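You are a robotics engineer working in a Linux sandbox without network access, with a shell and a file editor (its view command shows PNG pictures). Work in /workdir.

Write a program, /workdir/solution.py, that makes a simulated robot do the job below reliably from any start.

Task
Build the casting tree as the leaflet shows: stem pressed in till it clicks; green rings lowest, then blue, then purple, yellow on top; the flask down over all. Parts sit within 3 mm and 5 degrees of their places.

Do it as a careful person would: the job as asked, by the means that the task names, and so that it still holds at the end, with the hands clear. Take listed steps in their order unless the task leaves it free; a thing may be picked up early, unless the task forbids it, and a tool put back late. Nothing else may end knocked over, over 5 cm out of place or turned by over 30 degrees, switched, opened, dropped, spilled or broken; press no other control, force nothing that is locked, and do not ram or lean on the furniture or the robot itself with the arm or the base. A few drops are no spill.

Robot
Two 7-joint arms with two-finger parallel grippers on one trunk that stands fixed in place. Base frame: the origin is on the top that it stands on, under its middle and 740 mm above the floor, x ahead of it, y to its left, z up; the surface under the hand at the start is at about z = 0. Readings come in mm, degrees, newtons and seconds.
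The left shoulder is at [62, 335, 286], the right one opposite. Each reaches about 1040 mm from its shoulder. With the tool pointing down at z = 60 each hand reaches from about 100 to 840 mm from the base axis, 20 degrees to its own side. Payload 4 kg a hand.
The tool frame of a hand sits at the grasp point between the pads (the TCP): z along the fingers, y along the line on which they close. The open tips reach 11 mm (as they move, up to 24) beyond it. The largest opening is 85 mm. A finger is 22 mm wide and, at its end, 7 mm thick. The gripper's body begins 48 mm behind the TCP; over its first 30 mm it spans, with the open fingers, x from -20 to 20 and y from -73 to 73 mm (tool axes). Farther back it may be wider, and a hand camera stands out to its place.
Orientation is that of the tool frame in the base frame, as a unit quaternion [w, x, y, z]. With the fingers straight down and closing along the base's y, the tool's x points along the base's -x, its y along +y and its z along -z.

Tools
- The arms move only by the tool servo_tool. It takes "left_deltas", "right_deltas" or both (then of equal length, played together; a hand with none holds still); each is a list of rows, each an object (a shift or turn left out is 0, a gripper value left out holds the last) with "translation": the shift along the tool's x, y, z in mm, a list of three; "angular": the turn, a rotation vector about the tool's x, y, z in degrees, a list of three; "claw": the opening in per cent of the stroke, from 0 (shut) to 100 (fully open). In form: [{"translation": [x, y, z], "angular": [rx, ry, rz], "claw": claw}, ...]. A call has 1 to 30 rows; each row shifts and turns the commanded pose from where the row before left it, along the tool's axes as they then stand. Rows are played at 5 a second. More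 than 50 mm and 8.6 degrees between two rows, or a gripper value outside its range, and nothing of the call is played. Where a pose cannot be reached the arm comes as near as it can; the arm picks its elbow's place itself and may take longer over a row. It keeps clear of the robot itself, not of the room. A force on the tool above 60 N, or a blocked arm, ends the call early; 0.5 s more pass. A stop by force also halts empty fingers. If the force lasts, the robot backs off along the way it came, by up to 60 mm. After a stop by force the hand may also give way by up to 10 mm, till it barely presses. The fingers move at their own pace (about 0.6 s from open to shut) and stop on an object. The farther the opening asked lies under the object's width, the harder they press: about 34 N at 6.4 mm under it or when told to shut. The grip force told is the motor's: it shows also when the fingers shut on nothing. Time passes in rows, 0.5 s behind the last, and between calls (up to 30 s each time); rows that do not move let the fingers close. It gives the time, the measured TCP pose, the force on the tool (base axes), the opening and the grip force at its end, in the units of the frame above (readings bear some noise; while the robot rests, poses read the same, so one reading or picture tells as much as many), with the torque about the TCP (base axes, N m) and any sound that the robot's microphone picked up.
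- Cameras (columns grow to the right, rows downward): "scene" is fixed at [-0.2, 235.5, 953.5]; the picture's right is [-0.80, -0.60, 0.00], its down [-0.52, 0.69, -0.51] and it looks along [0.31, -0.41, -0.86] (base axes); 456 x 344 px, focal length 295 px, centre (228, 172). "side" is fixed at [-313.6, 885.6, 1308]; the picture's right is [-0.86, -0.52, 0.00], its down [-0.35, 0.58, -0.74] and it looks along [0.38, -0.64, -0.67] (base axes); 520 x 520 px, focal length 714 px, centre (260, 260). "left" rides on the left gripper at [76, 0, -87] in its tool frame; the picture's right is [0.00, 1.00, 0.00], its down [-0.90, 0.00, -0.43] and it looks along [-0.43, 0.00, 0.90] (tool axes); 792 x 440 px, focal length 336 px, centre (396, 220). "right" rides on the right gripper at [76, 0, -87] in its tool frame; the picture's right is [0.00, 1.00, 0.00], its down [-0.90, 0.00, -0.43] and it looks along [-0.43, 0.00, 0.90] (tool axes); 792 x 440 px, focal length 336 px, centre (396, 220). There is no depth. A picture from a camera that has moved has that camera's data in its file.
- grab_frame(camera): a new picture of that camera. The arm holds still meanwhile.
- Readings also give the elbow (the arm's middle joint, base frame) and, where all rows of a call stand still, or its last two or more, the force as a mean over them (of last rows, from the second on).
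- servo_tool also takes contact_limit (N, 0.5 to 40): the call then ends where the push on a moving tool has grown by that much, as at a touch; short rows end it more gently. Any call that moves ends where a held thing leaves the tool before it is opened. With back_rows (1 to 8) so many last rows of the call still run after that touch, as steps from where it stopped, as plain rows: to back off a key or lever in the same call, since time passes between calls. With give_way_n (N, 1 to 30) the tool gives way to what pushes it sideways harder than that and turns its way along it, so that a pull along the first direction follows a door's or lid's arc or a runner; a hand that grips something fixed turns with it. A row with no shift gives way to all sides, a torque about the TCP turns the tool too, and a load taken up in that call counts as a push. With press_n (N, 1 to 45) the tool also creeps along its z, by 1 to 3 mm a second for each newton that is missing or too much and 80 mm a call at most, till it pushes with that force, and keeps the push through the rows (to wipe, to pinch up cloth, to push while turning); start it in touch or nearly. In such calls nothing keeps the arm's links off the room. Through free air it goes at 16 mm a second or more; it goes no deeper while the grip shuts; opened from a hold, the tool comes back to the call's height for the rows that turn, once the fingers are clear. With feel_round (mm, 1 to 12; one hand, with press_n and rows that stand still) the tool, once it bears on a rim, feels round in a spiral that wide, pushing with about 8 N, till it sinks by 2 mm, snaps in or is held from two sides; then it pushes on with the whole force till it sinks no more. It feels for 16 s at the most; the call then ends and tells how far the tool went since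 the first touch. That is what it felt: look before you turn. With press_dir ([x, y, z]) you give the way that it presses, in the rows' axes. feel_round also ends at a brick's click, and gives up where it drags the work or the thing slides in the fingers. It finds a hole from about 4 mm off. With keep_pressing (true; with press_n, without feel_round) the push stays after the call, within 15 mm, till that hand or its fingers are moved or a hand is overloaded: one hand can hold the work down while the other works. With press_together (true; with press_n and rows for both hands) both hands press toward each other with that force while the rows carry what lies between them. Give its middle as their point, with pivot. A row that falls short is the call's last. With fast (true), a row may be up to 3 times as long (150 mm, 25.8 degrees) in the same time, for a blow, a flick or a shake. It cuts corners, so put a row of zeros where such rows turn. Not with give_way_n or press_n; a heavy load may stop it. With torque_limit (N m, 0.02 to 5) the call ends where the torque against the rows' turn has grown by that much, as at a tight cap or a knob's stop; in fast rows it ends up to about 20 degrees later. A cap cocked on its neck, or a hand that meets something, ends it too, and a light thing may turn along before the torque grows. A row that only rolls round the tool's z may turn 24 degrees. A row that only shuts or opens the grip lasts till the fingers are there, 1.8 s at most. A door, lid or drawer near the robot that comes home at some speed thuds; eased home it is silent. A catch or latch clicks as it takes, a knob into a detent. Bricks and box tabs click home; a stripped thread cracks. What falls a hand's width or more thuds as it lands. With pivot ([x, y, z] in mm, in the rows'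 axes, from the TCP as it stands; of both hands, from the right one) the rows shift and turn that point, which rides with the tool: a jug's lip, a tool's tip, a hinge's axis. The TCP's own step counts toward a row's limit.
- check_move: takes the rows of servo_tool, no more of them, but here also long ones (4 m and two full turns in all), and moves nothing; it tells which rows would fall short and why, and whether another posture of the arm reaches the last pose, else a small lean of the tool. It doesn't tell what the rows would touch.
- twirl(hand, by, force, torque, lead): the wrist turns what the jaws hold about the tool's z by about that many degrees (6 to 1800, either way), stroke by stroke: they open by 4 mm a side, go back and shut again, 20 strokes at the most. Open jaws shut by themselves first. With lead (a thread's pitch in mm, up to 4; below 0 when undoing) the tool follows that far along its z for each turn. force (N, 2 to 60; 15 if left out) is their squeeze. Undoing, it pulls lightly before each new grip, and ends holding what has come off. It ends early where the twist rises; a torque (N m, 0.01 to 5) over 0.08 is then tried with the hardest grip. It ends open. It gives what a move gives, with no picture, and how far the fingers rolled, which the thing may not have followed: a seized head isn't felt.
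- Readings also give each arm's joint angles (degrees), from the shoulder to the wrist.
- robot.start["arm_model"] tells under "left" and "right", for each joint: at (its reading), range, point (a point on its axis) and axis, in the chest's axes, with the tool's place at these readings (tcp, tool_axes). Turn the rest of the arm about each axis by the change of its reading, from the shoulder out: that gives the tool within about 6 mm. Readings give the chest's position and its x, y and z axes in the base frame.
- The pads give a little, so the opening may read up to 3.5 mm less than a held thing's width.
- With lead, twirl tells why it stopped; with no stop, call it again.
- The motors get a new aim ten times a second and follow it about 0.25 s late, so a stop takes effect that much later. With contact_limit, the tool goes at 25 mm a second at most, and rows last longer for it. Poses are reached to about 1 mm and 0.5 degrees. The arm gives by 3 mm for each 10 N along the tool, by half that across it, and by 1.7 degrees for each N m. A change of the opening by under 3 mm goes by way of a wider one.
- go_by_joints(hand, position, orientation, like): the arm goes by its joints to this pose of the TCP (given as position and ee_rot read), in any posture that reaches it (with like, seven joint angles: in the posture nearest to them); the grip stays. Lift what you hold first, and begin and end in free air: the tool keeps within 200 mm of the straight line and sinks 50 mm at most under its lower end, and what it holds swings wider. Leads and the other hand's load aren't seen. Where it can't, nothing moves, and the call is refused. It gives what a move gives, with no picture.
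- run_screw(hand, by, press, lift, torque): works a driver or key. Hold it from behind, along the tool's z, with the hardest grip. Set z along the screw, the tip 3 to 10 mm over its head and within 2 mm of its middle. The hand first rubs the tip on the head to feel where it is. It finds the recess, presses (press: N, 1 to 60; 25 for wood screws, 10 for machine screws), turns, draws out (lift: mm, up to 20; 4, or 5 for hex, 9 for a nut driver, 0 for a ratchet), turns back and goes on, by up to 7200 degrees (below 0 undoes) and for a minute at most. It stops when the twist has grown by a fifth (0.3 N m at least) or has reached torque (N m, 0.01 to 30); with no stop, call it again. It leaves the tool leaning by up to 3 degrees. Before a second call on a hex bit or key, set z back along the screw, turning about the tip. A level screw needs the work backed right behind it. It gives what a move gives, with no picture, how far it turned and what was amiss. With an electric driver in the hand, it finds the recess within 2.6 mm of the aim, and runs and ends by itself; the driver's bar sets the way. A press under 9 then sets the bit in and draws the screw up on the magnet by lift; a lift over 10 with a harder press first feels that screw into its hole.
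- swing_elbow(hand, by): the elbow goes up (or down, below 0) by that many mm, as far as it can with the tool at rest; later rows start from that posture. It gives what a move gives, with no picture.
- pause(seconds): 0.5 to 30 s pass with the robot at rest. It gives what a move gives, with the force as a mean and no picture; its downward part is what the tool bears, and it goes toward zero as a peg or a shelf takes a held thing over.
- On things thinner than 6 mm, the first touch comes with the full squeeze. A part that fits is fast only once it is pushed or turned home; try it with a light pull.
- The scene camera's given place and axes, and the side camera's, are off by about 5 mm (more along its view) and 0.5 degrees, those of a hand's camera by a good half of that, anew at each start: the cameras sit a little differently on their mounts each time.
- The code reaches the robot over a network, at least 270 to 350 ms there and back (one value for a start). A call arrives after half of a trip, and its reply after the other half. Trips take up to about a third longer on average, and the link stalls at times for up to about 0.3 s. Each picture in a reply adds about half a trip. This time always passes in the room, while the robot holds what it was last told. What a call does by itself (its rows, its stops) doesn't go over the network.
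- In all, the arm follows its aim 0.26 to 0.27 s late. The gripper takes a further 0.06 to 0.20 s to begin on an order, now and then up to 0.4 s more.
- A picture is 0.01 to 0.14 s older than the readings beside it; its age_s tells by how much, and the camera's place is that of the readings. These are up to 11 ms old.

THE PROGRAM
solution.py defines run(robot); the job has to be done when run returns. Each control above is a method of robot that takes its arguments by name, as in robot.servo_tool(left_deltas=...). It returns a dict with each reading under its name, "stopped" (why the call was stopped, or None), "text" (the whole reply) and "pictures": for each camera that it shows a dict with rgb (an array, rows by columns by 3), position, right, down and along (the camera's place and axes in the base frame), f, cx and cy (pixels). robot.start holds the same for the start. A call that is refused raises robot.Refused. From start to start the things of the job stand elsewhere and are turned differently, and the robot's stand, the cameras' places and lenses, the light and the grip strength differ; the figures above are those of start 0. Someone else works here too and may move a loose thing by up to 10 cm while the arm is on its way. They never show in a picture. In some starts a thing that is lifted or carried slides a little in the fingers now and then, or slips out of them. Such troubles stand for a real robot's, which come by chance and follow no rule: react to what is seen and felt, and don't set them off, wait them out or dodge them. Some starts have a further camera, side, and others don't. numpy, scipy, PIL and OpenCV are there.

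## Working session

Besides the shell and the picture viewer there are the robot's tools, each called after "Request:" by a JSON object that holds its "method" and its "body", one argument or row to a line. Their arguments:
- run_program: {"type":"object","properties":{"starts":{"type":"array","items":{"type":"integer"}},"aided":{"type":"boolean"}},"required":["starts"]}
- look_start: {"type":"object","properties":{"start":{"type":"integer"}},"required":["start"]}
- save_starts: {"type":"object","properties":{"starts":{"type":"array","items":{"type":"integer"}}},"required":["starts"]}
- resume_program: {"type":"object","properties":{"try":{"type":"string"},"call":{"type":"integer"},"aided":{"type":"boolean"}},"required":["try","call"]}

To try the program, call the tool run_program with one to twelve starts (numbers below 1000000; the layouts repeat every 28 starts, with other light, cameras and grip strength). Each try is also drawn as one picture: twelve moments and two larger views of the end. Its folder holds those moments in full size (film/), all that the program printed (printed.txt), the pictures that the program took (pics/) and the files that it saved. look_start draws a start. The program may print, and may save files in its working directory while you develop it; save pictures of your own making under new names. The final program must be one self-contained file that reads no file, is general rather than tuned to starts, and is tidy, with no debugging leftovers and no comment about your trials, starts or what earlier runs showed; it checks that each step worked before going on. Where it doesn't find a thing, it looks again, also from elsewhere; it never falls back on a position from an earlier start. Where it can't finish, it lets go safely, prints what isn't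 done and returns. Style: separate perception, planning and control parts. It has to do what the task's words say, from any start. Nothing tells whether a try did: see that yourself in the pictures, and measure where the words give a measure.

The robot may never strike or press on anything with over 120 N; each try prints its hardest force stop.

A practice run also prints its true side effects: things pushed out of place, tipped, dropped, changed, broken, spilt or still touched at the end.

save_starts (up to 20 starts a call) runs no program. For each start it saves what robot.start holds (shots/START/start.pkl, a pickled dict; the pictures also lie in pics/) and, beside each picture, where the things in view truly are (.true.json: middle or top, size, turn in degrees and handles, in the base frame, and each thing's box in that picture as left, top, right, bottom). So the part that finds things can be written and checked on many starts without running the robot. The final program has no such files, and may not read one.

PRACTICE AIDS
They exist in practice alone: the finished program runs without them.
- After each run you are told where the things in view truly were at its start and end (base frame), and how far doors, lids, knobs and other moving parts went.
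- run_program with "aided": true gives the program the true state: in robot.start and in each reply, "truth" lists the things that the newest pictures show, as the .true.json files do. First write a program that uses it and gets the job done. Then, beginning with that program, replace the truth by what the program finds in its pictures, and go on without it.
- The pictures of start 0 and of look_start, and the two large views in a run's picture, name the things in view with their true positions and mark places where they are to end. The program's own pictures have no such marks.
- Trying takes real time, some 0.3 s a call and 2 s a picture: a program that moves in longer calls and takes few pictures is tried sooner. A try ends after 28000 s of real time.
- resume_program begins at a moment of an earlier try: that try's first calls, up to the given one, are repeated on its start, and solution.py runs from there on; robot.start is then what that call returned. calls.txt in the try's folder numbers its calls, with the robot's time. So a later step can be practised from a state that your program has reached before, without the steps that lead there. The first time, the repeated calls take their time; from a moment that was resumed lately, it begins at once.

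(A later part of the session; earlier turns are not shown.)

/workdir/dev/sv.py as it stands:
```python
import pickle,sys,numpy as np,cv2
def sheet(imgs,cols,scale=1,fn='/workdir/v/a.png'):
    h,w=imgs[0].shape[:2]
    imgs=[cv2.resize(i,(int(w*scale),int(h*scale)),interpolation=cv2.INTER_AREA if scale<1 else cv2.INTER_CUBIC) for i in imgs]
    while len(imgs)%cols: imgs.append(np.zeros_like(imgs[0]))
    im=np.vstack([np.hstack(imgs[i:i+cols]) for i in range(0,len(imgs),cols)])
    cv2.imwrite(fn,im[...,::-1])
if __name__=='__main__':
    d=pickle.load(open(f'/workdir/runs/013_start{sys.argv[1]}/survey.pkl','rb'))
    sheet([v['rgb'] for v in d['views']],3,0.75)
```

Request:
{"method": "run_program", "body": {
  "starts": [302,304,305,306,307,291,280,281,283,284,285,286]
}}

```text
start 302: the program ran to its end; ended at 2638 s after 1606 calls; force stops 0; side effects: none; picture: runs/023_start302/film.png
truly, at the start (base frame, mm): signet ring pattern middle [213.0, 156.0, 26.0], turned -108.0 degrees; signet ring pattern middle [195.0, 118.0, 26.0], turned -120.0 degrees; signet ring pattern middle [177.0, 80.0, 26.0], turned -112.0 degrees; signet ring pattern middle [159.0, 42.0, 26.0], turned -124.0 degrees; plain band pattern middle [255.0, 136.0, 25.0], turned -108.0 degrees; plain band pattern middle [237.0, 98.0, 25.0], turned -120.0 degrees; plain band pattern middle [219.0, 60.0, 25.0], turned -112.0 degrees; plain band pattern middle [201.0, 22.0, 25.0], turned -124.0 degrees; claw ring pattern middle [189.0, -236.0, 26.0], turned -48.0 degrees; claw ring pattern middle [213.0, -270.0, 26.0], turned -60.0 degrees; claw ring pattern middle [237.0, -305.0, 26.0], turned -52.0 degrees; claw ring pattern middle [261.0, -339.0, 26.0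], turned -64.0 degrees; crest ring pattern middle [414.0, -402.0, 4.0], turned 103.0 degrees; casting flask middle [436.0, -275.0, 76.0], turned 40.0 degrees; wax stem middle [247.0, -106.0, 58.0], turned -116.0 degrees; stem rest middle [419.0, 50.0, 9.0], turned -90.0 degrees
truly, at the end (base frame, mm): signet ring pattern middle [366.0, -83.0, 86.0], turned 135.0 degrees; signet ring pattern middle [366.0, -117.0, 86.0], turned 45.0 degrees; signet ring pattern middle [331.0, -117.0, 86.0], turned -47.0 degrees; signet ring pattern middle [331.0, -83.0, 86.0], turned -133.0 degrees; plain band pattern middle [349.0, -76.0, 112.0], turned 179.0 degrees; plain band pattern middle [349.0, -123.0, 112.0], turned -179.0 degrees; plain band pattern middle [372.0, -100.0, 113.0], turned 89.0 degrees; plain band pattern middle [326.0, -100.0, 113.0], turned -91.0 degrees; claw ring pattern middle [332.0, -117.0, 140.0], turned -46.0 degrees; claw ring pattern middle [264.0, -241.0, 17.0], turned -70.0 degrees; claw ring pattern middle [366.0, -117.0, 140.0], turned 46.0 degrees; claw ring pattern middle [366.0, -83.0, 140.0], turned 135.0 degrees; crest ring pattern middle [414.0, -402.0, 4.0], turned 103.0 degrees; casting flask middle [436.0, -275.0, 76.0], turned 40.0 degrees; wax stem middle [349.0, -100.0, 96.0], turned 0.0 degrees; green case middle [359.0, -605.0, 13.0], turned -87.0 degrees
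Trying again: the right arm was stopped: stopped in row 7 (right hand): the held thing left the tool; the commanded pose is now the measured one
Trying again: no hand can get at a purple part
Trying again: no hand can get at a purple part
Trying again: no hand can get at a purple part
Trying again: no hand can get at a purple part
Trying again: no hand can get at a purple part
Trying again: no hand can get at a purple part
Trying again: no hand can get at a purple part
Trying again: no hand can get at a purple part
Trying again: no hand can get at a purple part
Trying again: no hand can get at a purple part
Trying again: no hand can get at a purple part
Trying again: no hand can get at a purple part
Trying again: no hand can get at a purple part
Trying again: no hand can get at a purple part
Not finished, as no hand can get at a purple part. Still to be built in: purple, yellow, flask.

start 304: the program ran to its end; ended at 1382 s after 771 calls; force stops 0; side effects: none; picture: runs/023_start304/film.png
truly, at the start (base frame, mm): signet ring pattern middle [178.0, 212.0, 26.0], turned -74.0 degrees; signet ring pattern middle [184.0, 171.0, 26.0], turned -86.0 degrees; signet ring pattern middle [190.0, 129.0, 26.0], turned -78.0 degrees; signet ring pattern middle [197.0, 88.0, 26.0], turned -90.0 degrees; plain band pattern middle [223.0, 219.0, 25.0], turned -74.0 degrees; plain band pattern middle [229.0, 178.0, 25.0], turned -86.0 degrees; plain band pattern middle [236.0, 136.0, 25.0], turned -78.0 degrees; plain band pattern middle [242.0, 95.0, 25.0], turned -90.0 degrees; claw ring pattern middle [318.0, -175.0, 26.0], turned -101.0 degrees; claw ring pattern middle [305.0, -216.0, 26.0], turned -113.0 degrees; claw ring pattern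 middle [293.0, -256.0, 26.0], turned -105.0 degrees; claw ring pattern middle [280.0, -296.0, 26.0], turned -117.0 degrees; crest ring pattern middle [533.0, -233.0, 4.0], turned -43.0 degrees; casting flask middle [559.0, -374.0, 76.0], turned 80.0 degrees; wax stem middle [209.0, -120.0, 58.0], turned -138.0 degrees; casting tree leaflet middle [615.0, 40.0, 133.0], turned -96.0 degrees
truly, at the end (base frame, mm): signet ring pattern middle [331.0, -67.0, 86.0], turned 134.0 degrees; signet ring pattern middle [332.0, -32.0, 86.0], turned -136.0 degrees; signet ring pattern middle [366.0, -67.0, 86.0], turned -136.0 degrees; signet ring pattern middle [366.0, -32.0, 86.0], turned 136.0 degrees; plain band pattern middle [326.0, -49.0, 112.0], turned 91.0 degrees; plain band pattern middle [372.0, -50.0, 112.0], turned 89.0 degrees; plain band pattern middle [349.0, -73.0, 113.0], turned -179.0 degrees; plain band pattern middle [349.0, -27.0, 113.0], turned 179.0 degrees; claw ring pattern middle [366.0, -68.0, 140.0], turned 43.0 degrees; claw ring pattern middle [366.0, -33.0, 140.0], turned 135.0 degrees; claw ring pattern middle [332.0, -32.0, 140.0], turned -136.0 degrees; claw ring pattern middle [332.0, -67.0, 140.0], turned -45.0 degrees; crest ring pattern middle [349.0, -50.0, 165.0], turned -180.0 degrees; casting flask middle [348.0, -50.0, 110.0], turned 142.0 degrees; wax stem middle [349.0, -50.0, 96.0], turned -91.0 degrees; green case middle [359.0, -555.0, 13.0], turned -87.0 degrees
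The casting tree is built.

start 305: the program ran to its end; ended at 1360 s after 772 calls; force stops 0; side effects: none; picture: runs/023_start305/film.png
truly, at the start (base frame, mm): signet ring pattern middle [217.0, 132.0, 26.0], turned -93.0 degrees; signet ring pattern middle [210.0, 91.0, 26.0], turned -105.0 degrees; signet ring pattern middle [203.0, 50.0, 26.0], turned -97.0 degrees; signet ring pattern middle [196.0, 8.0, 26.0], turned -109.0 degrees; plain band pattern middle [262.0, 124.0, 25.0], turned -93.0 degrees; plain band pattern middle [255.0, 83.0, 25.0], turned -105.0 degrees; plain band pattern middle [248.0, 42.0, 25.0], turned -97.0 degrees; plain band pattern middle [241.0, 0.0, 25.0], turned -109.0 degrees; claw ring pattern middle [141.0, -132.0, 26.0], turned -63.0 degrees; claw ring pattern middle [155.0, -171.0, 26.0], turned -75.0 degrees; claw ring pattern middle [170.0, -211.0, 26.0], turned -67.0 degrees; claw ring pattern middle [184.0, -250.0, 26.0], turned -79.0 degrees; crest ring pattern middle [444.0, -195.0, 4.0], turned -117.0 degrees; casting flask middle [446.0, -291.0, 76.0], turned 83.0 degrees; wax stem middle [461.0, -100.0, 58.0], turned 170.0 degrees; stem rest middle [419.0, 100.0, 9.0], turned -90.0 degrees
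truly, at the end (base frame, mm): signet ring pattern middle [332.0, -68.0, 86.0], turned -43.0 degrees; signet ring pattern middle [366.0, -67.0, 86.0], turned -135.0 degrees; signet ring pattern middle [332.0, -33.0, 86.0], turned -135.0 degrees; signet ring pattern middle [366.0, -32.0, 86.0], turned 137.0 degrees; plain band pattern middle [326.0, -50.0, 112.0], turned -90.0 degrees; plain band pattern middle [349.0, -73.0, 113.0], turned 179.0 degrees; plain band pattern middle [349.0, -26.0, 113.0], turned -180.0 degrees; plain band pattern middle [373.0, -50.0, 112.0], turned -90.0 degrees; claw ring pattern middle [366.0, -67.0, 140.0], turned 44.0 degrees; claw ring pattern middle [366.0, -32.0, 140.0], turned 136.0 degrees; claw ring pattern middle [332.0, -32.0, 140.0], turned -135.0 degrees; claw ring pattern middle [332.0, -67.0, 140.0], turned -44.0 degrees; crest ring pattern middle [349.0, -50.0, 165.0], turned 1.0 degrees; casting flask middle [349.0, -50.0, 110.0], turned -98.0 degrees; wax stem middle [349.0, -50.0, 96.0], turned -90.0 degrees; green case middle [359.0, -555.0, 13.0], turned -87.0 degrees
The casting tree is built.

start 306: the program ran to its end; ended at 1643 s after 933 calls; force stops 0; side effects: none; picture: runs/023_start306/film.png
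truly, at the start (base frame, mm): signet ring pattern middle [160.0, 172.0, 26.0], turned -85.0 degrees; signet ring pattern middle [159.0, 130.0, 26.0], turned -97.0 degrees; signet ring pattern middle [157.0, 88.0, 26.0], turned -89.0 degrees; signet ring pattern middle [155.0, 46.0, 26.0], turned -101.0 degrees; plain band pattern middle [206.0, 170.0, 25.0], turned -85.0 degrees; plain band pattern middle [205.0, 128.0, 25.0], turned -97.0 degrees; plain band pattern middle [203.0, 86.0, 25.0], turned -89.0 degrees; plain band pattern middle [201.0, 44.0, 25.0], turned -101.0 degrees; claw ring pattern middle [251.0, -217.0, 26.0], turned -91.0 degrees; claw ring pattern middle [254.0, -259.0, 26.0], turned -83.0 degrees; claw ring pattern middle [257.0, -301.0, 26.0], turned -95.0 degrees; crest ring pattern middle [116.0, -137.0, 4.0], turned 73.0 degrees; casting flask middle [436.0, -311.0, 76.0], turned -95.0 degrees; wax stem middle [333.0, 120.0, 58.0], turned -71.0 degrees; casting tree leaflet middle [611.0, 65.0, 133.0], turned -91.0 degrees; stem rest middle [419.0, 100.0, 9.0], turned -90.0 degrees
truly, at the end (base frame, mm): signet ring pattern middle [332.0, -32.0, 86.0], turned -136.0 degrees; signet ring pattern middle [365.0, -68.0, 86.0], turned -138.0 degrees; signet ring pattern middle [366.0, -32.0, 86.0], turned 136.0 degrees; signet ring pattern middle [332.0, -67.0, 86.0], turned -44.0 degrees; plain band pattern middle [372.0, -50.0, 112.0], turned -91.0 degrees; plain band pattern middle [349.0, -26.0, 113.0], turned -180.0 degrees; plain band pattern middle [349.0, -73.0, 113.0], turned 178.0 degrees; plain band pattern middle [326.0, -49.0, 112.0], turned -91.0 degrees; claw ring pattern middle [332.0, -67.0, 140.0], turned -45.0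 degrees; claw ring pattern middle [366.0, -67.0, 140.0], turned 44.0 degrees; claw ring pattern middle [332.0, -32.0, 140.0], turned -137.0 degrees; claw ring pattern middle [366.0, -33.0, 140.0], turned 134.0 degrees; crest ring pattern middle [349.0, -50.0, 165.0], turned 0.0 degrees; casting flask middle [349.0, -50.0, 110.0], turned 174.0 degrees; wax stem middle [349.0, -50.0, 96.0], turned 89.0 degrees; green case middle [359.0, -555.0, 13.0], turned -87.0 degrees
The casting tree is built.

start 307: the program ran to its end; ended at 1408 s after 778 calls; force stops 0; side effects: none; picture: runs/023_start307/film.png
truly, at the start (base frame, mm): signet ring pattern middle [215.0, 342.0, 26.0], turned -95.0 degrees; signet ring pattern middle [206.0, 301.0, 26.0], turned -107.0 degrees; signet ring pattern middle [197.0, 260.0, 26.0], turned -99.0 degrees; signet ring pattern middle [189.0, 219.0, 26.0], turned -111.0 degrees; plain band pattern middle [260.0, 332.0, 25.0], turned -95.0 degrees; plain band pattern middle [251.0, 291.0, 25.0], turned -107.0 degrees; plain band pattern middle [242.0, 250.0, 25.0], turned -99.0 degrees; plain band pattern middle [233.0, 209.0, 25.0], turned -111.0 degrees; claw ring pattern middle [207.0, -29.0, 26.0], turned -74.0 degrees; claw ring pattern middle [213.0, -70.0, 26.0], turned -86.0 degrees; claw ring pattern middle [219.0, -112.0, 26.0], turned -78.0 degrees; claw ring pattern middle [226.0, -153.0, 26.0], turned -90.0 degrees; crest ring pattern middle [162.0, -260.0, 4.0], turned 110.0 degrees; casting flask middle [438.0, -111.0, 76.0], turned -111.0 degrees; wax stem middle [231.0, 114.0, 58.0], turned -141.0 degrees; thumb nut middle [484.0, 515.0, 8.0], turned 90.0 degrees
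truly, at the end (base frame, mm): signet ring pattern middle [332.0, 32.0, 86.0], turned -44.0 degrees; signet ring pattern middle [367.0, 33.0, 86.0], turned 47.0 degrees; signet ring pattern middle [366.0, 67.0, 86.0], turned 135.0 degrees; signet ring pattern middle [331.0, 66.0, 86.0], turned -132.0 degrees; plain band pattern middle [326.0, 49.0, 113.0], turned -90.0 degrees; plain band pattern middle [350.0, 27.0, 112.0], turned 3.0 degrees; plain band pattern middle [372.0, 50.0, 113.0], turned 90.0 degrees; plain band pattern middle [348.0, 73.0, 112.0], turned -179.0 degrees; claw ring pattern middle [332.0, 33.0, 140.0], turned -44.0 degrees; claw ring pattern middle [366.0, 68.0, 140.0], turned -44.0 degrees; claw ring pattern middle [331.0, 67.0, 140.0], turned -133.0 degrees; claw ring pattern middle [366.0, 33.0, 140.0], turned 46.0 degrees; crest ring pattern middle [349.0, 51.0, 165.0], turned 180.0 degrees; casting flask middle [349.0, 50.0, 110.0], turned 114.0 degrees; wax stem middle [349.0, 50.0, 96.0], turned -178.0 degrees; window frame middle [389.0, 495.0, 6.0], turned -90.0 degrees
The casting tree is built.

start 291: the program ran to its end; ended at 1451 s after 820 calls; force stops 0; side effects: none; picture: runs/023_start291/film.png
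truly, at the start (base frame, mm): signet ring pattern middle [112.0, 119.0, 26.0], turned -64.0 degrees; signet ring pattern middle [126.0, 79.0, 26.0], turned -76.0 degrees; signet ring pattern middle [139.0, 39.0, 26.0], turned -68.0 degrees; signet ring pattern middle [153.0, -1.0, 26.0], turned -80.0 degrees; plain band pattern middle [156.0, 133.0, 25.0], turned -64.0 degrees; plain band pattern middle [169.0, 94.0, 25.0], turned -76.0 degrees; plain band pattern middle [183.0, 54.0, 25.0], turned -68.0 degrees; plain band pattern middle [196.0, 14.0, 25.0], turned -80.0 degrees; claw ring pattern middle [226.0, -199.0, 26.0], turned -80.0 degrees; claw ring pattern middle [229.0, -241.0, 26.0], turned -92.0 degrees; claw ring pattern middle [231.0, -283.0, 26.0], turned -84.0 degrees; claw ring pattern middle [234.0, -325.0, 26.0], turned -96.0 degrees; crest ring pattern middle [479.0, -53.0, 4.0], turned -166.0 degrees; casting flask middle [410.0, -185.0, 76.0], turned -13.0 degrees; wax stem middle [216.0, -76.0, 58.0], turned 161.0 degrees; stem rest middle [419.0, 100.0, 9.0], turned -90.0 degrees
truly, at the end (base frame, mm): signet ring pattern middle [367.0, -67.0, 86.0], turned 47.0 degrees; signet ring pattern middle [367.0, -33.0, 86.0], turned 133.0 degrees; signet ring pattern middle [331.0, -33.0, 86.0], turned -133.0 degrees; signet ring pattern middle [332.0, -67.0, 86.0], turned -45.0 degrees; plain band pattern middle [349.0, -73.0, 112.0], turned 2.0 degrees; plain band pattern middle [349.0, -27.0, 112.0], turned -180.0 degrees; plain band pattern middle [372.0, -50.0, 113.0], turned 89.0 degrees; plain band pattern middle [326.0, -50.0, 113.0], turned -89.0 degrees; claw ring pattern middle [366.0, -33.0, 140.0], turned 135.0 degrees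; claw ring pattern middle [332.0, -67.0, 140.0], turned -46.0 degrees; claw ring pattern middle [331.0, -33.0, 140.0], turned -134.0 degrees; claw ring pattern middle [366.0, -67.0, 140.0], turned 46.0 degrees; crest ring pattern middle [349.0, -51.0, 165.0], turned 0.0 degrees; casting flask middle [349.0, -50.0, 110.0], turned -9.0 degrees; wax stem middle [349.0, -50.0, 96.0], turned -180.0 degrees; green case middle [359.0, -555.0, 13.0], turned -87.0 degrees
The casting tree is built.

start 280: the program ran to its end; ended at 1633 s after 926 calls; force stops 0; side effects: none; picture: runs/023_start280/film.png
truly, at the start (base frame, mm): signet ring pattern middle [184.0, 71.0, 26.0], turned -97.0 degrees; signet ring pattern middle [174.0, 30.0, 26.0], turned -109.0 degrees; signet ring pattern middle [164.0, -11.0, 26.0], turned -101.0 degrees; signet ring pattern middle [154.0, -52.0, 26.0], turned -113.0 degrees; plain band pattern middle [229.0, 60.0, 25.0], turned -97.0 degrees; plain band pattern middle [219.0, 19.0, 25.0], turned -109.0 degrees; plain band pattern middle [209.0, -22.0, 25.0], turned -101.0 degrees; plain band pattern middle [199.0, -63.0, 25.0], turned -113.0 degrees; claw ring pattern middle [285.0, -270.0, 26.0], turned -80.0 degrees; claw ring pattern middle [287.0, -312.0, 26.0], turned -92.0 degrees; claw ring pattern middle [290.0, -354.0, 26.0], turned -84.0 degrees; claw ring pattern middle [292.0, -396.0, 26.0], turned -96.0 degrees; crest ring pattern middle [162.0, -209.0, 4.0], turned -85.0 degrees; casting flask middle [492.0, -447.0, 76.0], turned 159.0 degrees; wax stem middle [413.0, -264.0, 58.0], turned -146.0 degrees; casting tree leaflet middle [593.0, -39.0, 133.0], turned -98.0 degrees
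truly, at the end (base frame, mm): signet ring pattern middle [366.0, -167.0, 86.0], turned 45.0 degrees; signet ring pattern middle [332.0, -132.0, 86.0], turned -137.0 degrees; signet ring pattern middle [366.0, -132.0, 86.0], turned 137.0 degrees; signet ring pattern middle [332.0, -168.0, 86.0], turned -43.0 degrees; plain band pattern middle [349.0, -173.0, 113.0], turned 0.0 degrees; plain band pattern middle [373.0, -150.0, 112.0], turned 90.0 degrees; plain band pattern middle [349.0, -126.0, 113.0], turned -1.0 degrees; plain band pattern middle [326.0, -150.0, 112.0], turned -89.0 degrees; claw ring pattern middle [332.0, -132.0, 140.0], turned -136.0 degrees; claw ring pattern middle [366.0, -132.0, 140.0], turned 136.0 degrees; claw ring pattern middle [332.0, -167.0, 140.0], turned -44.0 degrees; claw ring pattern middle [366.0, -167.0, 140.0], turned 44.0 degrees; crest ring pattern middle [349.0, -150.0, 165.0], turned -2.0 degrees; casting flask middle [348.0, -149.0, 110.0], turned -142.0 degrees; wax stem middle [349.0, -150.0, 96.0], turned -90.0 degrees; green case middle [359.0, -655.0, 13.0], turned -87.0 degrees
The casting tree is built.

start 281: the program ran to its end; ended at 1527 s after 895 calls; force stops 0; side effects: none; picture: runs/023_start281/film.png
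truly, at the start (base frame, mm): signet ring pattern middle [184.0, 117.0, 26.0], turned -91.0 degrees; signet ring pattern middle [179.0, 75.0, 26.0], turned -103.0 degrees; signet ring pattern middle [173.0, 34.0, 26.0], turned -95.0 degrees; signet ring pattern middle [168.0, -8.0, 26.0], turned -107.0 degrees; plain band pattern middle [230.0, 111.0, 25.0], turned -91.0 degrees; plain band pattern middle [224.0, 69.0, 25.0], turned -103.0 degrees; plain band pattern middle [219.0, 28.0, 25.0], turned -95.0 degrees; plain band pattern middle [213.0, -14.0, 25.0], turned -107.0 degrees; claw ring pattern middle [315.0, -219.0, 26.0], turned -106.0 degrees; claw ring pattern middle [298.0, -258.0, 26.0], turned -118.0 degrees; claw ring pattern middle [282.0, -296.0, 26.0], turned -110.0 degrees; claw ring pattern middle [265.0, -335.0, 26.0], turned -122.0 degrees; crest ring pattern middle [371.0, -160.0, 4.0], turned 95.0 degrees; casting flask middle [486.0, -365.0, 76.0], turned 53.0 degrees; wax stem middle [169.0, -160.0, 58.0], turned -176.0 degrees; stem rest middle [419.0, 100.0, 9.0], turned -90.0 degrees
truly, at the end (base frame, mm): signet ring pattern middle [365.0, -32.0, 86.0], turned 138.0 degrees; signet ring pattern middle [366.0, -67.0, 86.0], turned 44.0 degrees; signet ring pattern middle [332.0, -68.0, 86.0], turned -43.0 degrees; signet ring pattern middle [331.0, -33.0, 86.0], turned -134.0 degrees; plain band pattern middle [326.0, -50.0, 112.0], turned -89.0 degrees; plain band pattern middle [349.0, -73.0, 113.0], turned -180.0 degrees; plain band pattern middle [348.0, -27.0, 113.0], turned -178.0 degrees; plain band pattern middle [372.0, -49.0, 112.0], turned -89.0 degrees; claw ring pattern middle [332.0, -33.0, 140.0], turned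 -135.0 degrees; claw ring pattern middle [366.0, -32.0, 140.0], turned 137.0 degrees; claw ring pattern middle [366.0, -67.0, 140.0], turned 45.0 degrees; claw ring pattern middle [332.0, -68.0, 140.0], turned -43.0 degrees; crest ring pattern middle [349.0, -50.0, 165.0], turned -179.0 degrees; casting flask middle [348.0, -49.0, 110.0], turned -127.0 degrees; wax stem middle [349.0, -50.0, 96.0], turned 91.0 degrees; green case middle [359.0, -555.0, 13.0], turned -87.0 degrees
The casting tree is built.

start 283: the program ran to its end; ended at 1364 s after 757 calls; force stops 0; side effects: none; picture: runs/023_start283/film.png
truly, at the start (base frame, mm): signet ring pattern middle [231.0, 238.0, 26.0], turned -108.0 degrees; signet ring pattern middle [213.0, 200.0, 26.0], turned -120.0 degrees; signet ring pattern middle [195.0, 162.0, 26.0], turned -112.0 degrees; signet ring pattern middle [177.0, 124.0, 26.0], turned -124.0 degrees; plain band pattern middle [272.0, 218.0, 25.0], turned -108.0 degrees; plain band pattern middle [254.0, 180.0, 25.0], turned -120.0 degrees; plain band pattern middle [236.0, 142.0, 25.0], turned -112.0 degrees; plain band pattern middle [219.0, 104.0, 25.0], turned -124.0 degrees; claw ring pattern middle [208.0, -121.0, 26.0], turned -96.0 degrees; claw ring pattern middle [198.0, -162.0, 26.0], turned -108.0 degrees; claw ring pattern middle [189.0, -203.0, 26.0], turned -100.0 degrees; claw ring pattern middle [179.0, -244.0, 26.0], turned -112.0 degrees; crest ring pattern middle [597.0, -273.0, 4.0], turned -22.0 degrees; casting flask middle [415.0, -383.0, 76.0], turned 22.0 degrees; wax stem middle [313.0, 27.0, 58.0], turned -44.0 degrees; casting tree leaflet middle [603.0, -12.0, 133.0], turned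 -92.0 degrees
truly, at the end (base frame, mm): signet ring pattern middle [366.0, -32.0, 86.0], turned 136.0 degrees; signet ring pattern middle [367.0, -66.0, 86.0], turned 49.0 degrees; signet ring pattern middle [332.0, -68.0, 86.0], turned -43.0 degrees; signet ring pattern middle [331.0, -34.0, 86.0], turned -131.0 degrees; plain band pattern middle [348.0, -27.0, 112.0], turned -179.0 degrees; plain band pattern middle [326.0, -51.0, 113.0], turned -88.0 degrees; plain band pattern middle [350.0, -73.0, 112.0], turned 3.0 degrees; plain band pattern middle [372.0, -50.0, 113.0], turned 91.0 degrees; claw ring pattern middle [332.0, -67.0, 140.0], turned -44.0 degrees; claw ring pattern middle [331.0, -33.0, 140.0], turned 47.0 degrees; claw ring pattern middle [366.0, -33.0, 140.0], turned -44.0 degrees; claw ring pattern middle [367.0, -66.0, 140.0], turned 47.0 degrees; crest ring pattern middle [349.0, -50.0, 165.0], turned -179.0 degrees; casting flask middle [348.0, -50.0, 110.0], turned -159.0 degrees; wax stem middle [349.0, -50.0, 96.0], turned 2.0 degrees; green case middle [359.0, -555.0, 13.0], turned -87.0 degrees
The casting tree is built.

start 284: the program ran to its end; ended at 1598 s after 897 calls; force stops 0; side effects: none; picture: runs/023_start284/film.png
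truly, at the start (base frame, mm): signet ring pattern middle [269.0, 238.0, 26.0], turned -84.0 degrees; signet ring pattern middle [269.0, 196.0, 26.0], turned -96.0 degrees; signet ring pattern middle [269.0, 154.0, 26.0], turned -88.0 degrees; signet ring pattern middle [268.0, 112.0, 26.0], turned -100.0 degrees; plain band pattern middle [315.0, 238.0, 25.0], turned -84.0 degrees; plain band pattern middle [315.0, 196.0, 25.0], turned -96.0 degrees; plain band pattern middle [315.0, 154.0, 25.0], turned -88.0 degrees; plain band pattern middle [314.0, 112.0, 25.0], turned -100.0 degrees; claw ring pattern middle [257.0, -217.0, 26.0], turned -114.0 degrees; claw ring pattern middle [236.0, -253.0, 26.0], turned -126.0 degrees; claw ring pattern middle [214.0, -289.0, 26.0], turned -118.0 degrees; claw ring pattern middle [193.0, -325.0, 26.0], turned -130.0 degrees; crest ring pattern middle [221.0, -102.0, 4.0], turned 70.0 degrees; casting flask middle [428.0, -238.0, 76.0], turned 17.0 degrees; wax stem middle [453.0, -105.0, 58.0], turned -156.0 degrees; casting tree leaflet middle [626.0, -57.0, 133.0], turned -87.0 degrees
truly, at the end (base frame, mm): signet ring pattern middle [332.0, -67.0, 86.0], turned -45.0 degrees; signet ring pattern middle [331.0, -33.0, 86.0], turned -133.0 degrees; signet ring pattern middle [366.0, -33.0, 86.0], turned 135.0 degrees; signet ring pattern middle [367.0, -67.0, 86.0], turned 47.0 degrees; plain band pattern middle [372.0, -50.0, 113.0], turned 90.0 degrees; plain band pattern middle [326.0, -50.0, 113.0], turned -90.0 degrees; plain band pattern middle [349.0, -27.0, 112.0], turned -180.0 degrees; plain band pattern middle [349.0, -73.0, 112.0], turned 0.0 degrees; claw ring pattern middle [366.0, -33.0, 140.0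], turned -46.0 degrees; claw ring pattern middle [332.0, -33.0, 140.0], turned -134.0 degrees; claw ring pattern middle [366.0, -67.0, 140.0], turned 46.0 degrees; claw ring pattern middle [332.0, -67.0, 140.0], turned -46.0 degrees; crest ring pattern middle [349.0, -50.0, 165.0], turned 0.0 degrees; casting flask middle [349.0, -51.0, 110.0], turned -89.0 degrees; wax stem middle [349.0, -50.0, 96.0], turned -180.0 degrees; green case middle [359.0, -555.0, 13.0], turned -87.0 degrees
The casting tree is built.

start 285: the program ran to its end; ended at 1329 s after 789 calls; force stops 0; side effects: none; picture: runs/023_start285/film.png
truly, at the start (base frame, mm): signet ring pattern middle [241.0, 195.0, 26.0], turned -84.0 degrees; signet ring pattern middle [241.0, 153.0, 26.0], turned -96.0 degrees; signet ring pattern middle [240.0, 111.0, 26.0], turned -88.0 degrees; signet ring pattern middle [240.0, 69.0, 26.0], turned -100.0 degrees; plain band pattern middle [287.0, 195.0, 25.0], turned -84.0 degrees; plain band pattern middle [287.0, 153.0, 25.0], turned -96.0 degrees; plain band pattern middle [286.0, 111.0, 25.0], turned -88.0 degrees; plain band pattern middle [286.0, 69.0, 25.0], turned -100.0 degrees; claw ring pattern middle [339.0, -153.0, 26.0], turned -74.0 degrees; claw ring pattern middle [346.0, -194.0, 26.0], turned -86.0 degrees; claw ring pattern middle [352.0, -236.0, 26.0], turned -78.0 degrees; claw ring pattern middle [359.0, -277.0, 26.0], turned -90.0 degrees; crest ring pattern middle [269.0, -141.0, 4.0], turned -97.0 degrees; casting flask middle [513.0, -360.0, 76.0], turned 105.0 degrees; wax stem middle [417.0, 22.0, 58.0], turned 155.0 degrees; drilled block middle [372.0, -212.0, 8.0], turned -81.0 degrees
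truly, at the end (base frame, mm): signet ring pattern middle [367.0, -67.0, 86.0], turned 47.0 degrees; signet ring pattern middle [331.0, -34.0, 86.0], turned -131.0 degrees; signet ring pattern middle [366.0, -33.0, 86.0], turned 135.0 degrees; signet ring pattern middle [332.0, -68.0, 86.0], turned -44.0 degrees; plain band pattern middle [372.0, -49.0, 113.0], turned 93.0 degrees; plain band pattern middle [326.0, -50.0, 113.0], turned -87.0 degrees; plain band pattern middle [348.0, -26.0, 112.0], turned -177.0 degrees; plain band pattern middle [350.0, -73.0, 112.0], turned 1.0 degrees; claw ring pattern middle [366.0, -32.0, 140.0], turned -43.0 degrees; claw ring pattern middle [332.0, -67.0, 140.0], turned -44.0 degrees; claw ring pattern middle [367.0, -66.0, 140.0], turned 48.0 degrees; claw ring pattern middle [331.0, -33.0, 140.0], turned -132.0 degrees; crest ring pattern middle [349.0, -51.0, 165.0], turned 2.0 degrees; casting flask middle [348.0, -50.0, 110.0], turned -135.0 degrees; wax stem middle [349.0, -50.0, 96.0], turned -178.0 degrees; green case middle [359.0, -555.0, 13.0], turned -87.0 degrees
The casting tree is built.

start 286: the program ran to its end; ended at 1526 s after 834 calls; force stops 0; side effects: none; picture: runs/023_start286/film.png
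truly, at the start (base frame, mm): signet ring pattern middle [187.0, 189.0, 26.0], turned -64.0 degrees; signet ring pattern middle [200.0, 149.0, 26.0], turned -76.0 degrees; signet ring pattern middle [214.0, 110.0, 26.0], turned -68.0 degrees; signet ring pattern middle [227.0, 70.0, 26.0], turned -80.0 degrees; plain band pattern middle [230.0, 204.0, 25.0], turned -64.0 degrees; plain band pattern middle [244.0, 164.0, 25.0], turned -76.0 degrees; plain band pattern middle [257.0, 125.0, 25.0], turned -68.0 degrees; plain band pattern middle [271.0, 85.0, 25.0], turned -80.0 degrees; claw ring pattern middle [289.0, -213.0, 26.0], turned -104.0 degrees; claw ring pattern middle [274.0, -253.0, 26.0], turned -116.0 degrees; claw ring pattern middle [259.0, -292.0, 26.0], turned -108.0 degrees; claw ring pattern middle [244.0, -331.0, 26.0], turned -120.0 degrees; crest ring pattern middle [359.0, 36.0, 7.0], turned -28.0 degrees; casting flask middle [433.0, -306.0, 76.0], turned -95.0 degrees; wax stem middle [507.0, 179.0, 58.0], turned 84.0 degrees; stem rest middle [419.0, 100.0, 9.0], turned -90.0 degrees
truly, at the end (base frame, mm): signet ring pattern middle [365.0, -68.0, 86.0], turned -139.0 degrees; signet ring pattern middle [333.0, -32.0, 86.0], turned -139.0 degrees; signet ring pattern middle [367.0, -33.0, 86.0], turned 133.0 degrees; signet ring pattern middle [331.0, -67.0, 86.0], turned -47.0 degrees; plain band pattern middle [326.0, -49.0, 112.0], turned 88.0 degrees; plain band pattern middle [350.0, -27.0, 113.0], turned -180.0 degrees; plain band pattern middle [372.0, -51.0, 112.0], turned -92.0 degrees; plain band pattern middle [348.0, -73.0, 113.0], turned -4.0 degrees; claw ring pattern middle [333.0, -31.0, 140.0], turned -140.0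 degrees; claw ring pattern middle [331.0, -66.0, 140.0], turned 132.0 degrees; claw ring pattern middle [367.0, -34.0, 140.0], turned -48.0 degrees; claw ring pattern middle [365.0, -68.0, 140.0], turned 41.0 degrees; crest ring pattern middle [348.0, -50.0, 165.0], turned -3.0 degrees; casting flask middle [349.0, -50.0, 110.0], turned 174.0 degrees; wax stem middle [349.0, -50.0, 96.0], turned 87.0 degrees; green case middle [359.0, -555.0, 13.0], turned -87.0 degrees
The casting tree is built.
```

```bash
cd /workdir; cmp solution.py v/final_a.py && echo same; ls runs/023_start302 | head -20; ls runs/023_start302/pics | wc -l; grep -n -i -B6 -A6 "left the tool" runs/023_start302/calls.txt | cut -c1-220 | head -40
```

```text
same
calls.txt
film
film.png
pics
printed.txt
solution.py
478
```

View /workdir/runs/023_start302/film.png

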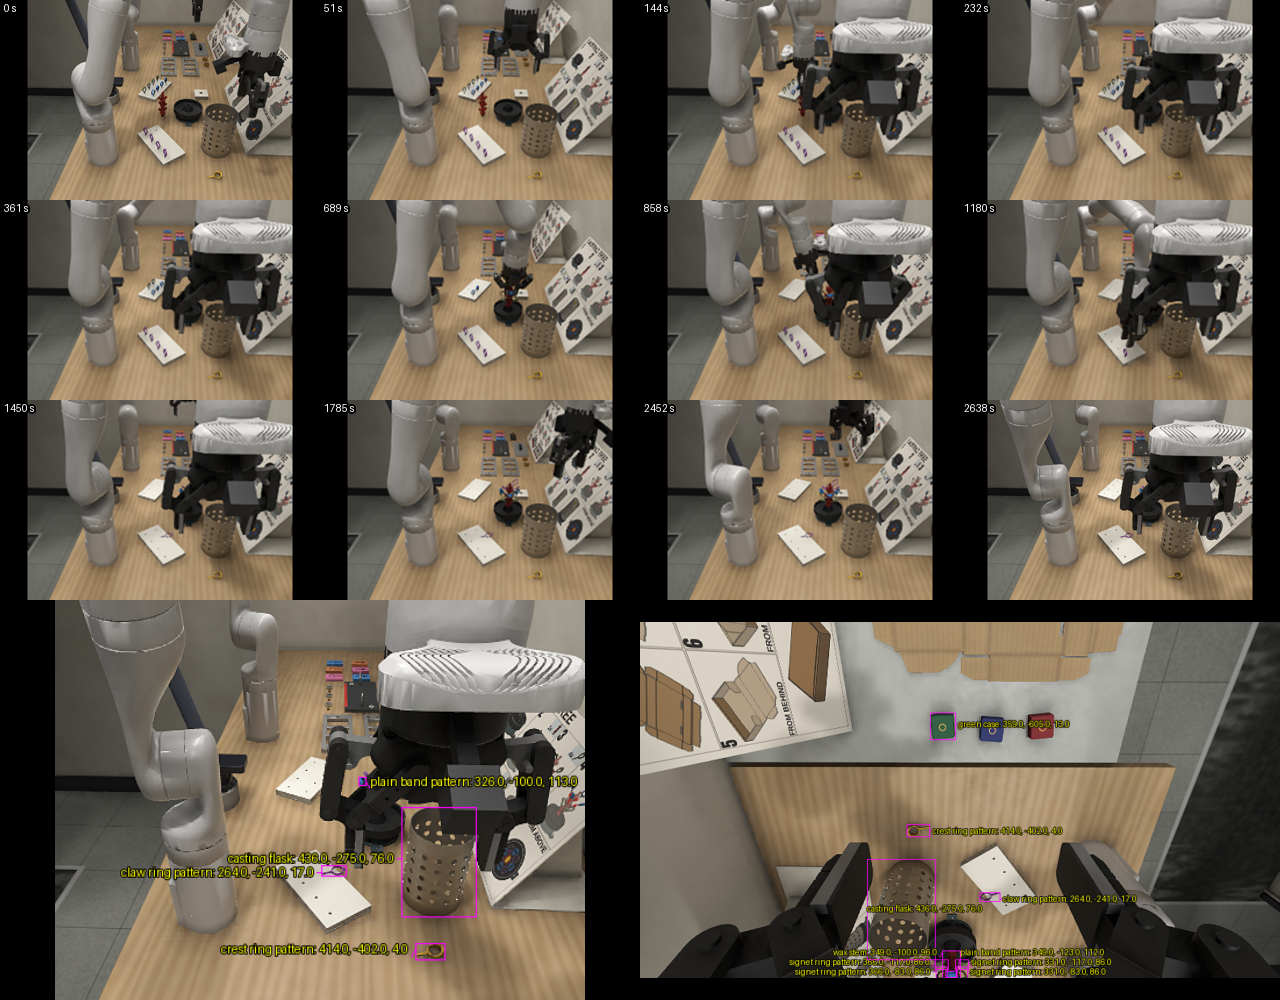

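```bash
cd /workdir; head -5 runs/023_start302/calls.txt | cut -c1-250; ls runs/023_start302/pics | sed -n '1,8p;240,250p'; cat runs/023_start302/pics/$(ls runs/023_start302/pics | grep json | sed -n 20p); echo; cat dev/S.py dev/L.py; cat dev/dry.py; grep -n "stopped" runs/023_start302/calls.txt | grep -v "as was" | cut -c1-200 | head
```

```text
1 0.3 s check_move
2 7.2 s servo_tool
3 10.3 s servo_tool
4 11.6 s pause
5 12.1 s check_move
000_left.json
000_left.png
000_right.json
000_right.png
000_scene.json
000_scene.png
000_side.json
000_side.png
1576_left.png
1582_left.json
1582_left.png
1587_left.json
1587_left.png
1592_left.json
1592_left.png
1599_left.json
1599_left.png
1604_left.json
1604_left.png
{"position": [518.4, 256.8, 419.4], "right": [0.7695, -0.6387, -0.0004], "down": [-0.5763, -0.6945, 0.4308], "along": [-0.2754, -0.3313, -0.9025], "f": 335.6, "cx": 396.0, "cy": 220.0, "age_s": 0.037}
"""loads the source parts and survey data"""
import glob,pickle,sys,time,os
import numpy as np
np.set_printoptions(suppress=True,precision=2,linewidth=170)
for _f in sorted(glob.glob('/workdir/src/[0-9]*.py')): exec(compile(open(_f).read(),_f,'exec'))
from sv import sheet
STARTS=(2,3,6,7,8,10,11,12,18,23,25,27)
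def survey(s,cal=True):
    d=pickle.load(open(f'/workdir/runs/013_start{s}/survey.pkl','rb')); cams={n:Camera() for n in('left','right')}; V=[]; T={}
    for v in d['views']:
        w=View(cams[v['name']],v['rgb'],v['f'],(396,220),Pose(v['p'],v['R']),v['gap']); w.name=v['name']; V.append(w)
        for t in v['truth']: T[(t['name'],tuple(np.round(np.array(t['centre'])/6)))]=t
    fn=f'/workdir/dev/cal{s}.pkl'
    if cal and os.path.exists(fn):
        for n,(p,R,w) in pickle.load(open(fn,'rb')).items(): cams[n].mount=Pose(p,R); cams[n].wood=w
    else:
        for n in cams: calibrate([v for v in V if v.name==n])
        pickle.dump({n:(c.mount.p,c.mount.R,c.wood) for n,c in cams.items()},open(fn,'wb'))
    return V,list(T.values()),d['start']
KIND={'signet ring pattern':'green','plain band pattern':'blue','claw ring pattern':'purple','crest ring pattern':'yellow','wax stem':'stem','casting flask':'flask'}
def tpose(t):
    k=KIND[t['name']]; c=np.array(t['centre']); R=turn(UP*t['yaw'])@turn(EAST*t['tilt'])
    up={'stem':51.5,'flask':76}.get(k,9 if k!='blue' else 10)
    return k,Pose(c+R[:,2]*up,R)
def draw(v,shape,pose,sc=4,pad=12,col=(0,255,0),size=None):
    uv=v.project(pose(shape.corners)); lo=np.floor(uv.min(0)-pad).astype(int); hi=(uv.max(0)+pad).astype(int)
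    if size: sc=size/max(hi-lo); c=(lo+hi)/2; lo=c-size/sc/2; W=(size,size)
    else: W=tuple(((hi-lo)*sc).astype(int))
    im=cv2.warpAffine(v.rgb,np.array([[sc,0,-lo[0]*sc],[0,sc,-lo[1]*sc]],float),W,flags=cv2.INTER_CUBIC)
    P,n=outline(shape,pose,v,1.0)
    for p in np.round((v.project(pose(P))-lo)*sc).astype(int):
        if 0<=p[0]<im.shape[1] and 0<=p[1]<im.shape[0]: im[p[1],p[0]]=col
    return im
def old(f,name,_c={}):
    """a start-0 close-up"""
    d=pickle.load(open('/workdir/runs/'+f+'.pkl','rb')); L=d['last']
    if name not in _c:
        _c[name]=Camera()
        fs=sorted(glob.glob(f'/workdir/runs/007_start0/{name[0]}[0-9]*.pkl')); vs=[]
        for g in fs[:8]:
            e=pickle.load(open(g,'rb')); vs.append(_c[name].view(e['pic'],np.array(e['last'][name+'_position']),e['last'][name+'_finger_gap']))
        calibrate(vs); print(name,CAMERA_MOUNT.offset_to(_c[name].mount),_c[name].wood)
    v=_c[name].view(d['pic'],np.array(L[name+'_position']),L[name+'_finger_gap']); v.truth=d['reply'].get('truth'); return v
"""loads logged views of a run"""
from S import *
_cams={}
def lv(run,n):
    d=pickle.load(open(f'/workdir/runs/{run}/v{n:03d}.pkl','rb')); c=Camera(); c.mount=Pose(*d['mount']); c.wood=d['wood']
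    v=View(c,d['rgb'],d['f'],(396,220),Pose(d['p'],d['R']),d['gap']); v.name=d['name']; v.truth=d['truth']; v.n=n
    v.things=[Thing(k,Pose(p,R),pl) for k,p,R,pl in d['things']]; v.hold=[(k,Pose(p,R)) for k,p,R in d['hold']]
    return v
def over(v,items,sc=2,crop=None):
    im=cv2.resize(v.rgb,None,fx=sc,fy=sc,interpolation=cv2.INTER_CUBIC)
    for k,pose,col in items:
        try: P,n=outline(SHAPES[k],pose,v,1.0)
        except Exception: continue
        for p in np.round((v.project(pose(P))+0.5)*sc-0.5).astype(int):
            if 0<=p[0]<im.shape[1] and 0<=p[1]<im.shape[0]: im[p[1],p[0]]=col
    if crop: im=im[crop[1]*sc:crop[3]*sc,crop[0]*sc:crop[2]*sc]
    return im
def save(im): cv2.imwrite('/workdir/v/a.png',im[...,::-1])
def bench_at(run,v):
    fs=[f for f in sorted(glob.glob(f'/workdir/runs/{run}/bench*.pkl')) if int(f[-7:-4])<=v.n]
    return Bench(v.things,pickle.load(open(fs[-1],'rb'))[1])
"""dry run: perfect kinematic robot, perception mocked"""
import S
from S import *
from t9 import bench_of
class Fake:
    class Refused(Exception): pass
    def __init__(s,st):
        s.start=st; s.r=dict(st); s.ch={n:Chain(st['arm_model'][n],st['chest position']) for n in('left','right')}; s.p={}; s.t=0; s.short=0
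        for n in s.ch:
            w,x,y,z=st[n+'_ee_rot']; s.p[n]=Pose(st[n+'_position'],Rotation.from_quat([x,y,z,w]).as_matrix())
    def out(s,stop=None,heard=None):
        for n,p in s.p.items():
            x,y,z,w=Rotation.from_matrix(p.R).as_quat(); s.r[n+'_position']=p.p; s.r[n+'_ee_rot']=[w,x,y,z]
        s.t+=0.9; s.r.update(stopped=stop,heard=heard,time=s.t); return dict(s.r)
    def swing_elbow(s,hand,by): s.swung=getattr(s,'swung',0)+1; return s.out()
    def check_move(s,**k):
        (key,rows),=k.items(); assert 1<=len(rows)<=30; return dict(text="ok")
    def pause(s,seconds): s.t+=seconds; return s.out()
    def servo_tool(s,contact_limit=None,**k):
        (key,rows),=k.items(); n=key[:-7]; arm=[a for a in s.b.arms if a.name==n][0]; assert 1<=len(rows)<=30
        stop=heard=None
        for r in rows:
            d,a=np.linalg.norm(r['translation']),np.linalg.norm(r['angular']); assert d<=50 and a<=8.6,(d,a)
            s.t+=max(.2,d/25 if contact_limit else 0)
            s.p[n]=s.p[n].nudged(np.r_[r['translation'],r['angular']])
            if 'claw' in r:
                g=r['claw']*.85
                if g==0: g=WIDTHS[min((t for t in s.b.bench.things if t.kind!='base'),key=lambda t:np.linalg.norm(t.skin-s.p[n]([0,0,17]),axis=1).min()).kind]
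                s.r[n+'_finger_gap']=g
            if d>6 or a>1:
                q,sl=s.ch[n].solve([s.p[n]],np.array(s.r[n+'_joint angles']),10); s.r[n+'_joint angles']=q[0]; s.short+=sl[0]<0
            if contact_limit and arm.load:
                at=s.p[n]@arm.hold
                if any(np.linalg.norm(at.p-h.p)<3 and (at.p-h.p)@h.axis<0 for h,_ in homes(s.b.bench,arm.load.kind)+homes(s.b.bench,'yellow')): stop,heard='as was asked','snap'; break
                if at(SHAPES[arm.load.kind].skin)[:,2].min()<0: stop='as was asked'; break
        return s.out(stop,heard)
def dry(s,bench=None,hook=None):
    b,st=bench or bench_of(s); rb=Fake(st); B=Builder(rb); rb.b=B; t0=time.time(); out=[]
    S.Arm.look=lambda a:a.settle(); S.calibrate=lambda v:None
    def stock(self,views):
        if not self.things: self.things,self.heights=b.things,b.heights
    S.Bench.take_stock=stock; S.locate=lambda t,v:Fit(t.pose,1,0); S.locate_held=lambda k,h,v:Fit(h,1,0); S.fit=lambda k,p,*a,**kw:Fit(p,1,0)
    S.judge_ring=lambda k,h,v:(Fit(h,1,0),True); S.has_gone=lambda f,v,b:False
    S.ring_at=lambda k,pl,v,r:Fit(spun(heading(B.last.pose.axis)+90,np.r_[pl[:2],LYING[k][1]])@Pose(R=turn(EAST*LYING[k][0])),1,0)
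    ch=B.choose
    def choose(k):
        r=ch(k); B.last=r[0]; out.append(f"{r[0].kind[0]}{r[1].arm.name[0]}{r[1].cost:.0f}{'' if r[2] else '*'}"); return r
    B.choose=choose
    if hook: hook(B)
    try: B.build()
    except Stuck as e: print('STUCK',e)
    B.withdraw(); print(s,' '.join(out),'short',rb.short,'sim',round(rb.t),'cpu',round(time.time()-t0),flush=True)
if __name__=='__main__':
    for s in map(int,sys.argv[1:]): dry(s)
```

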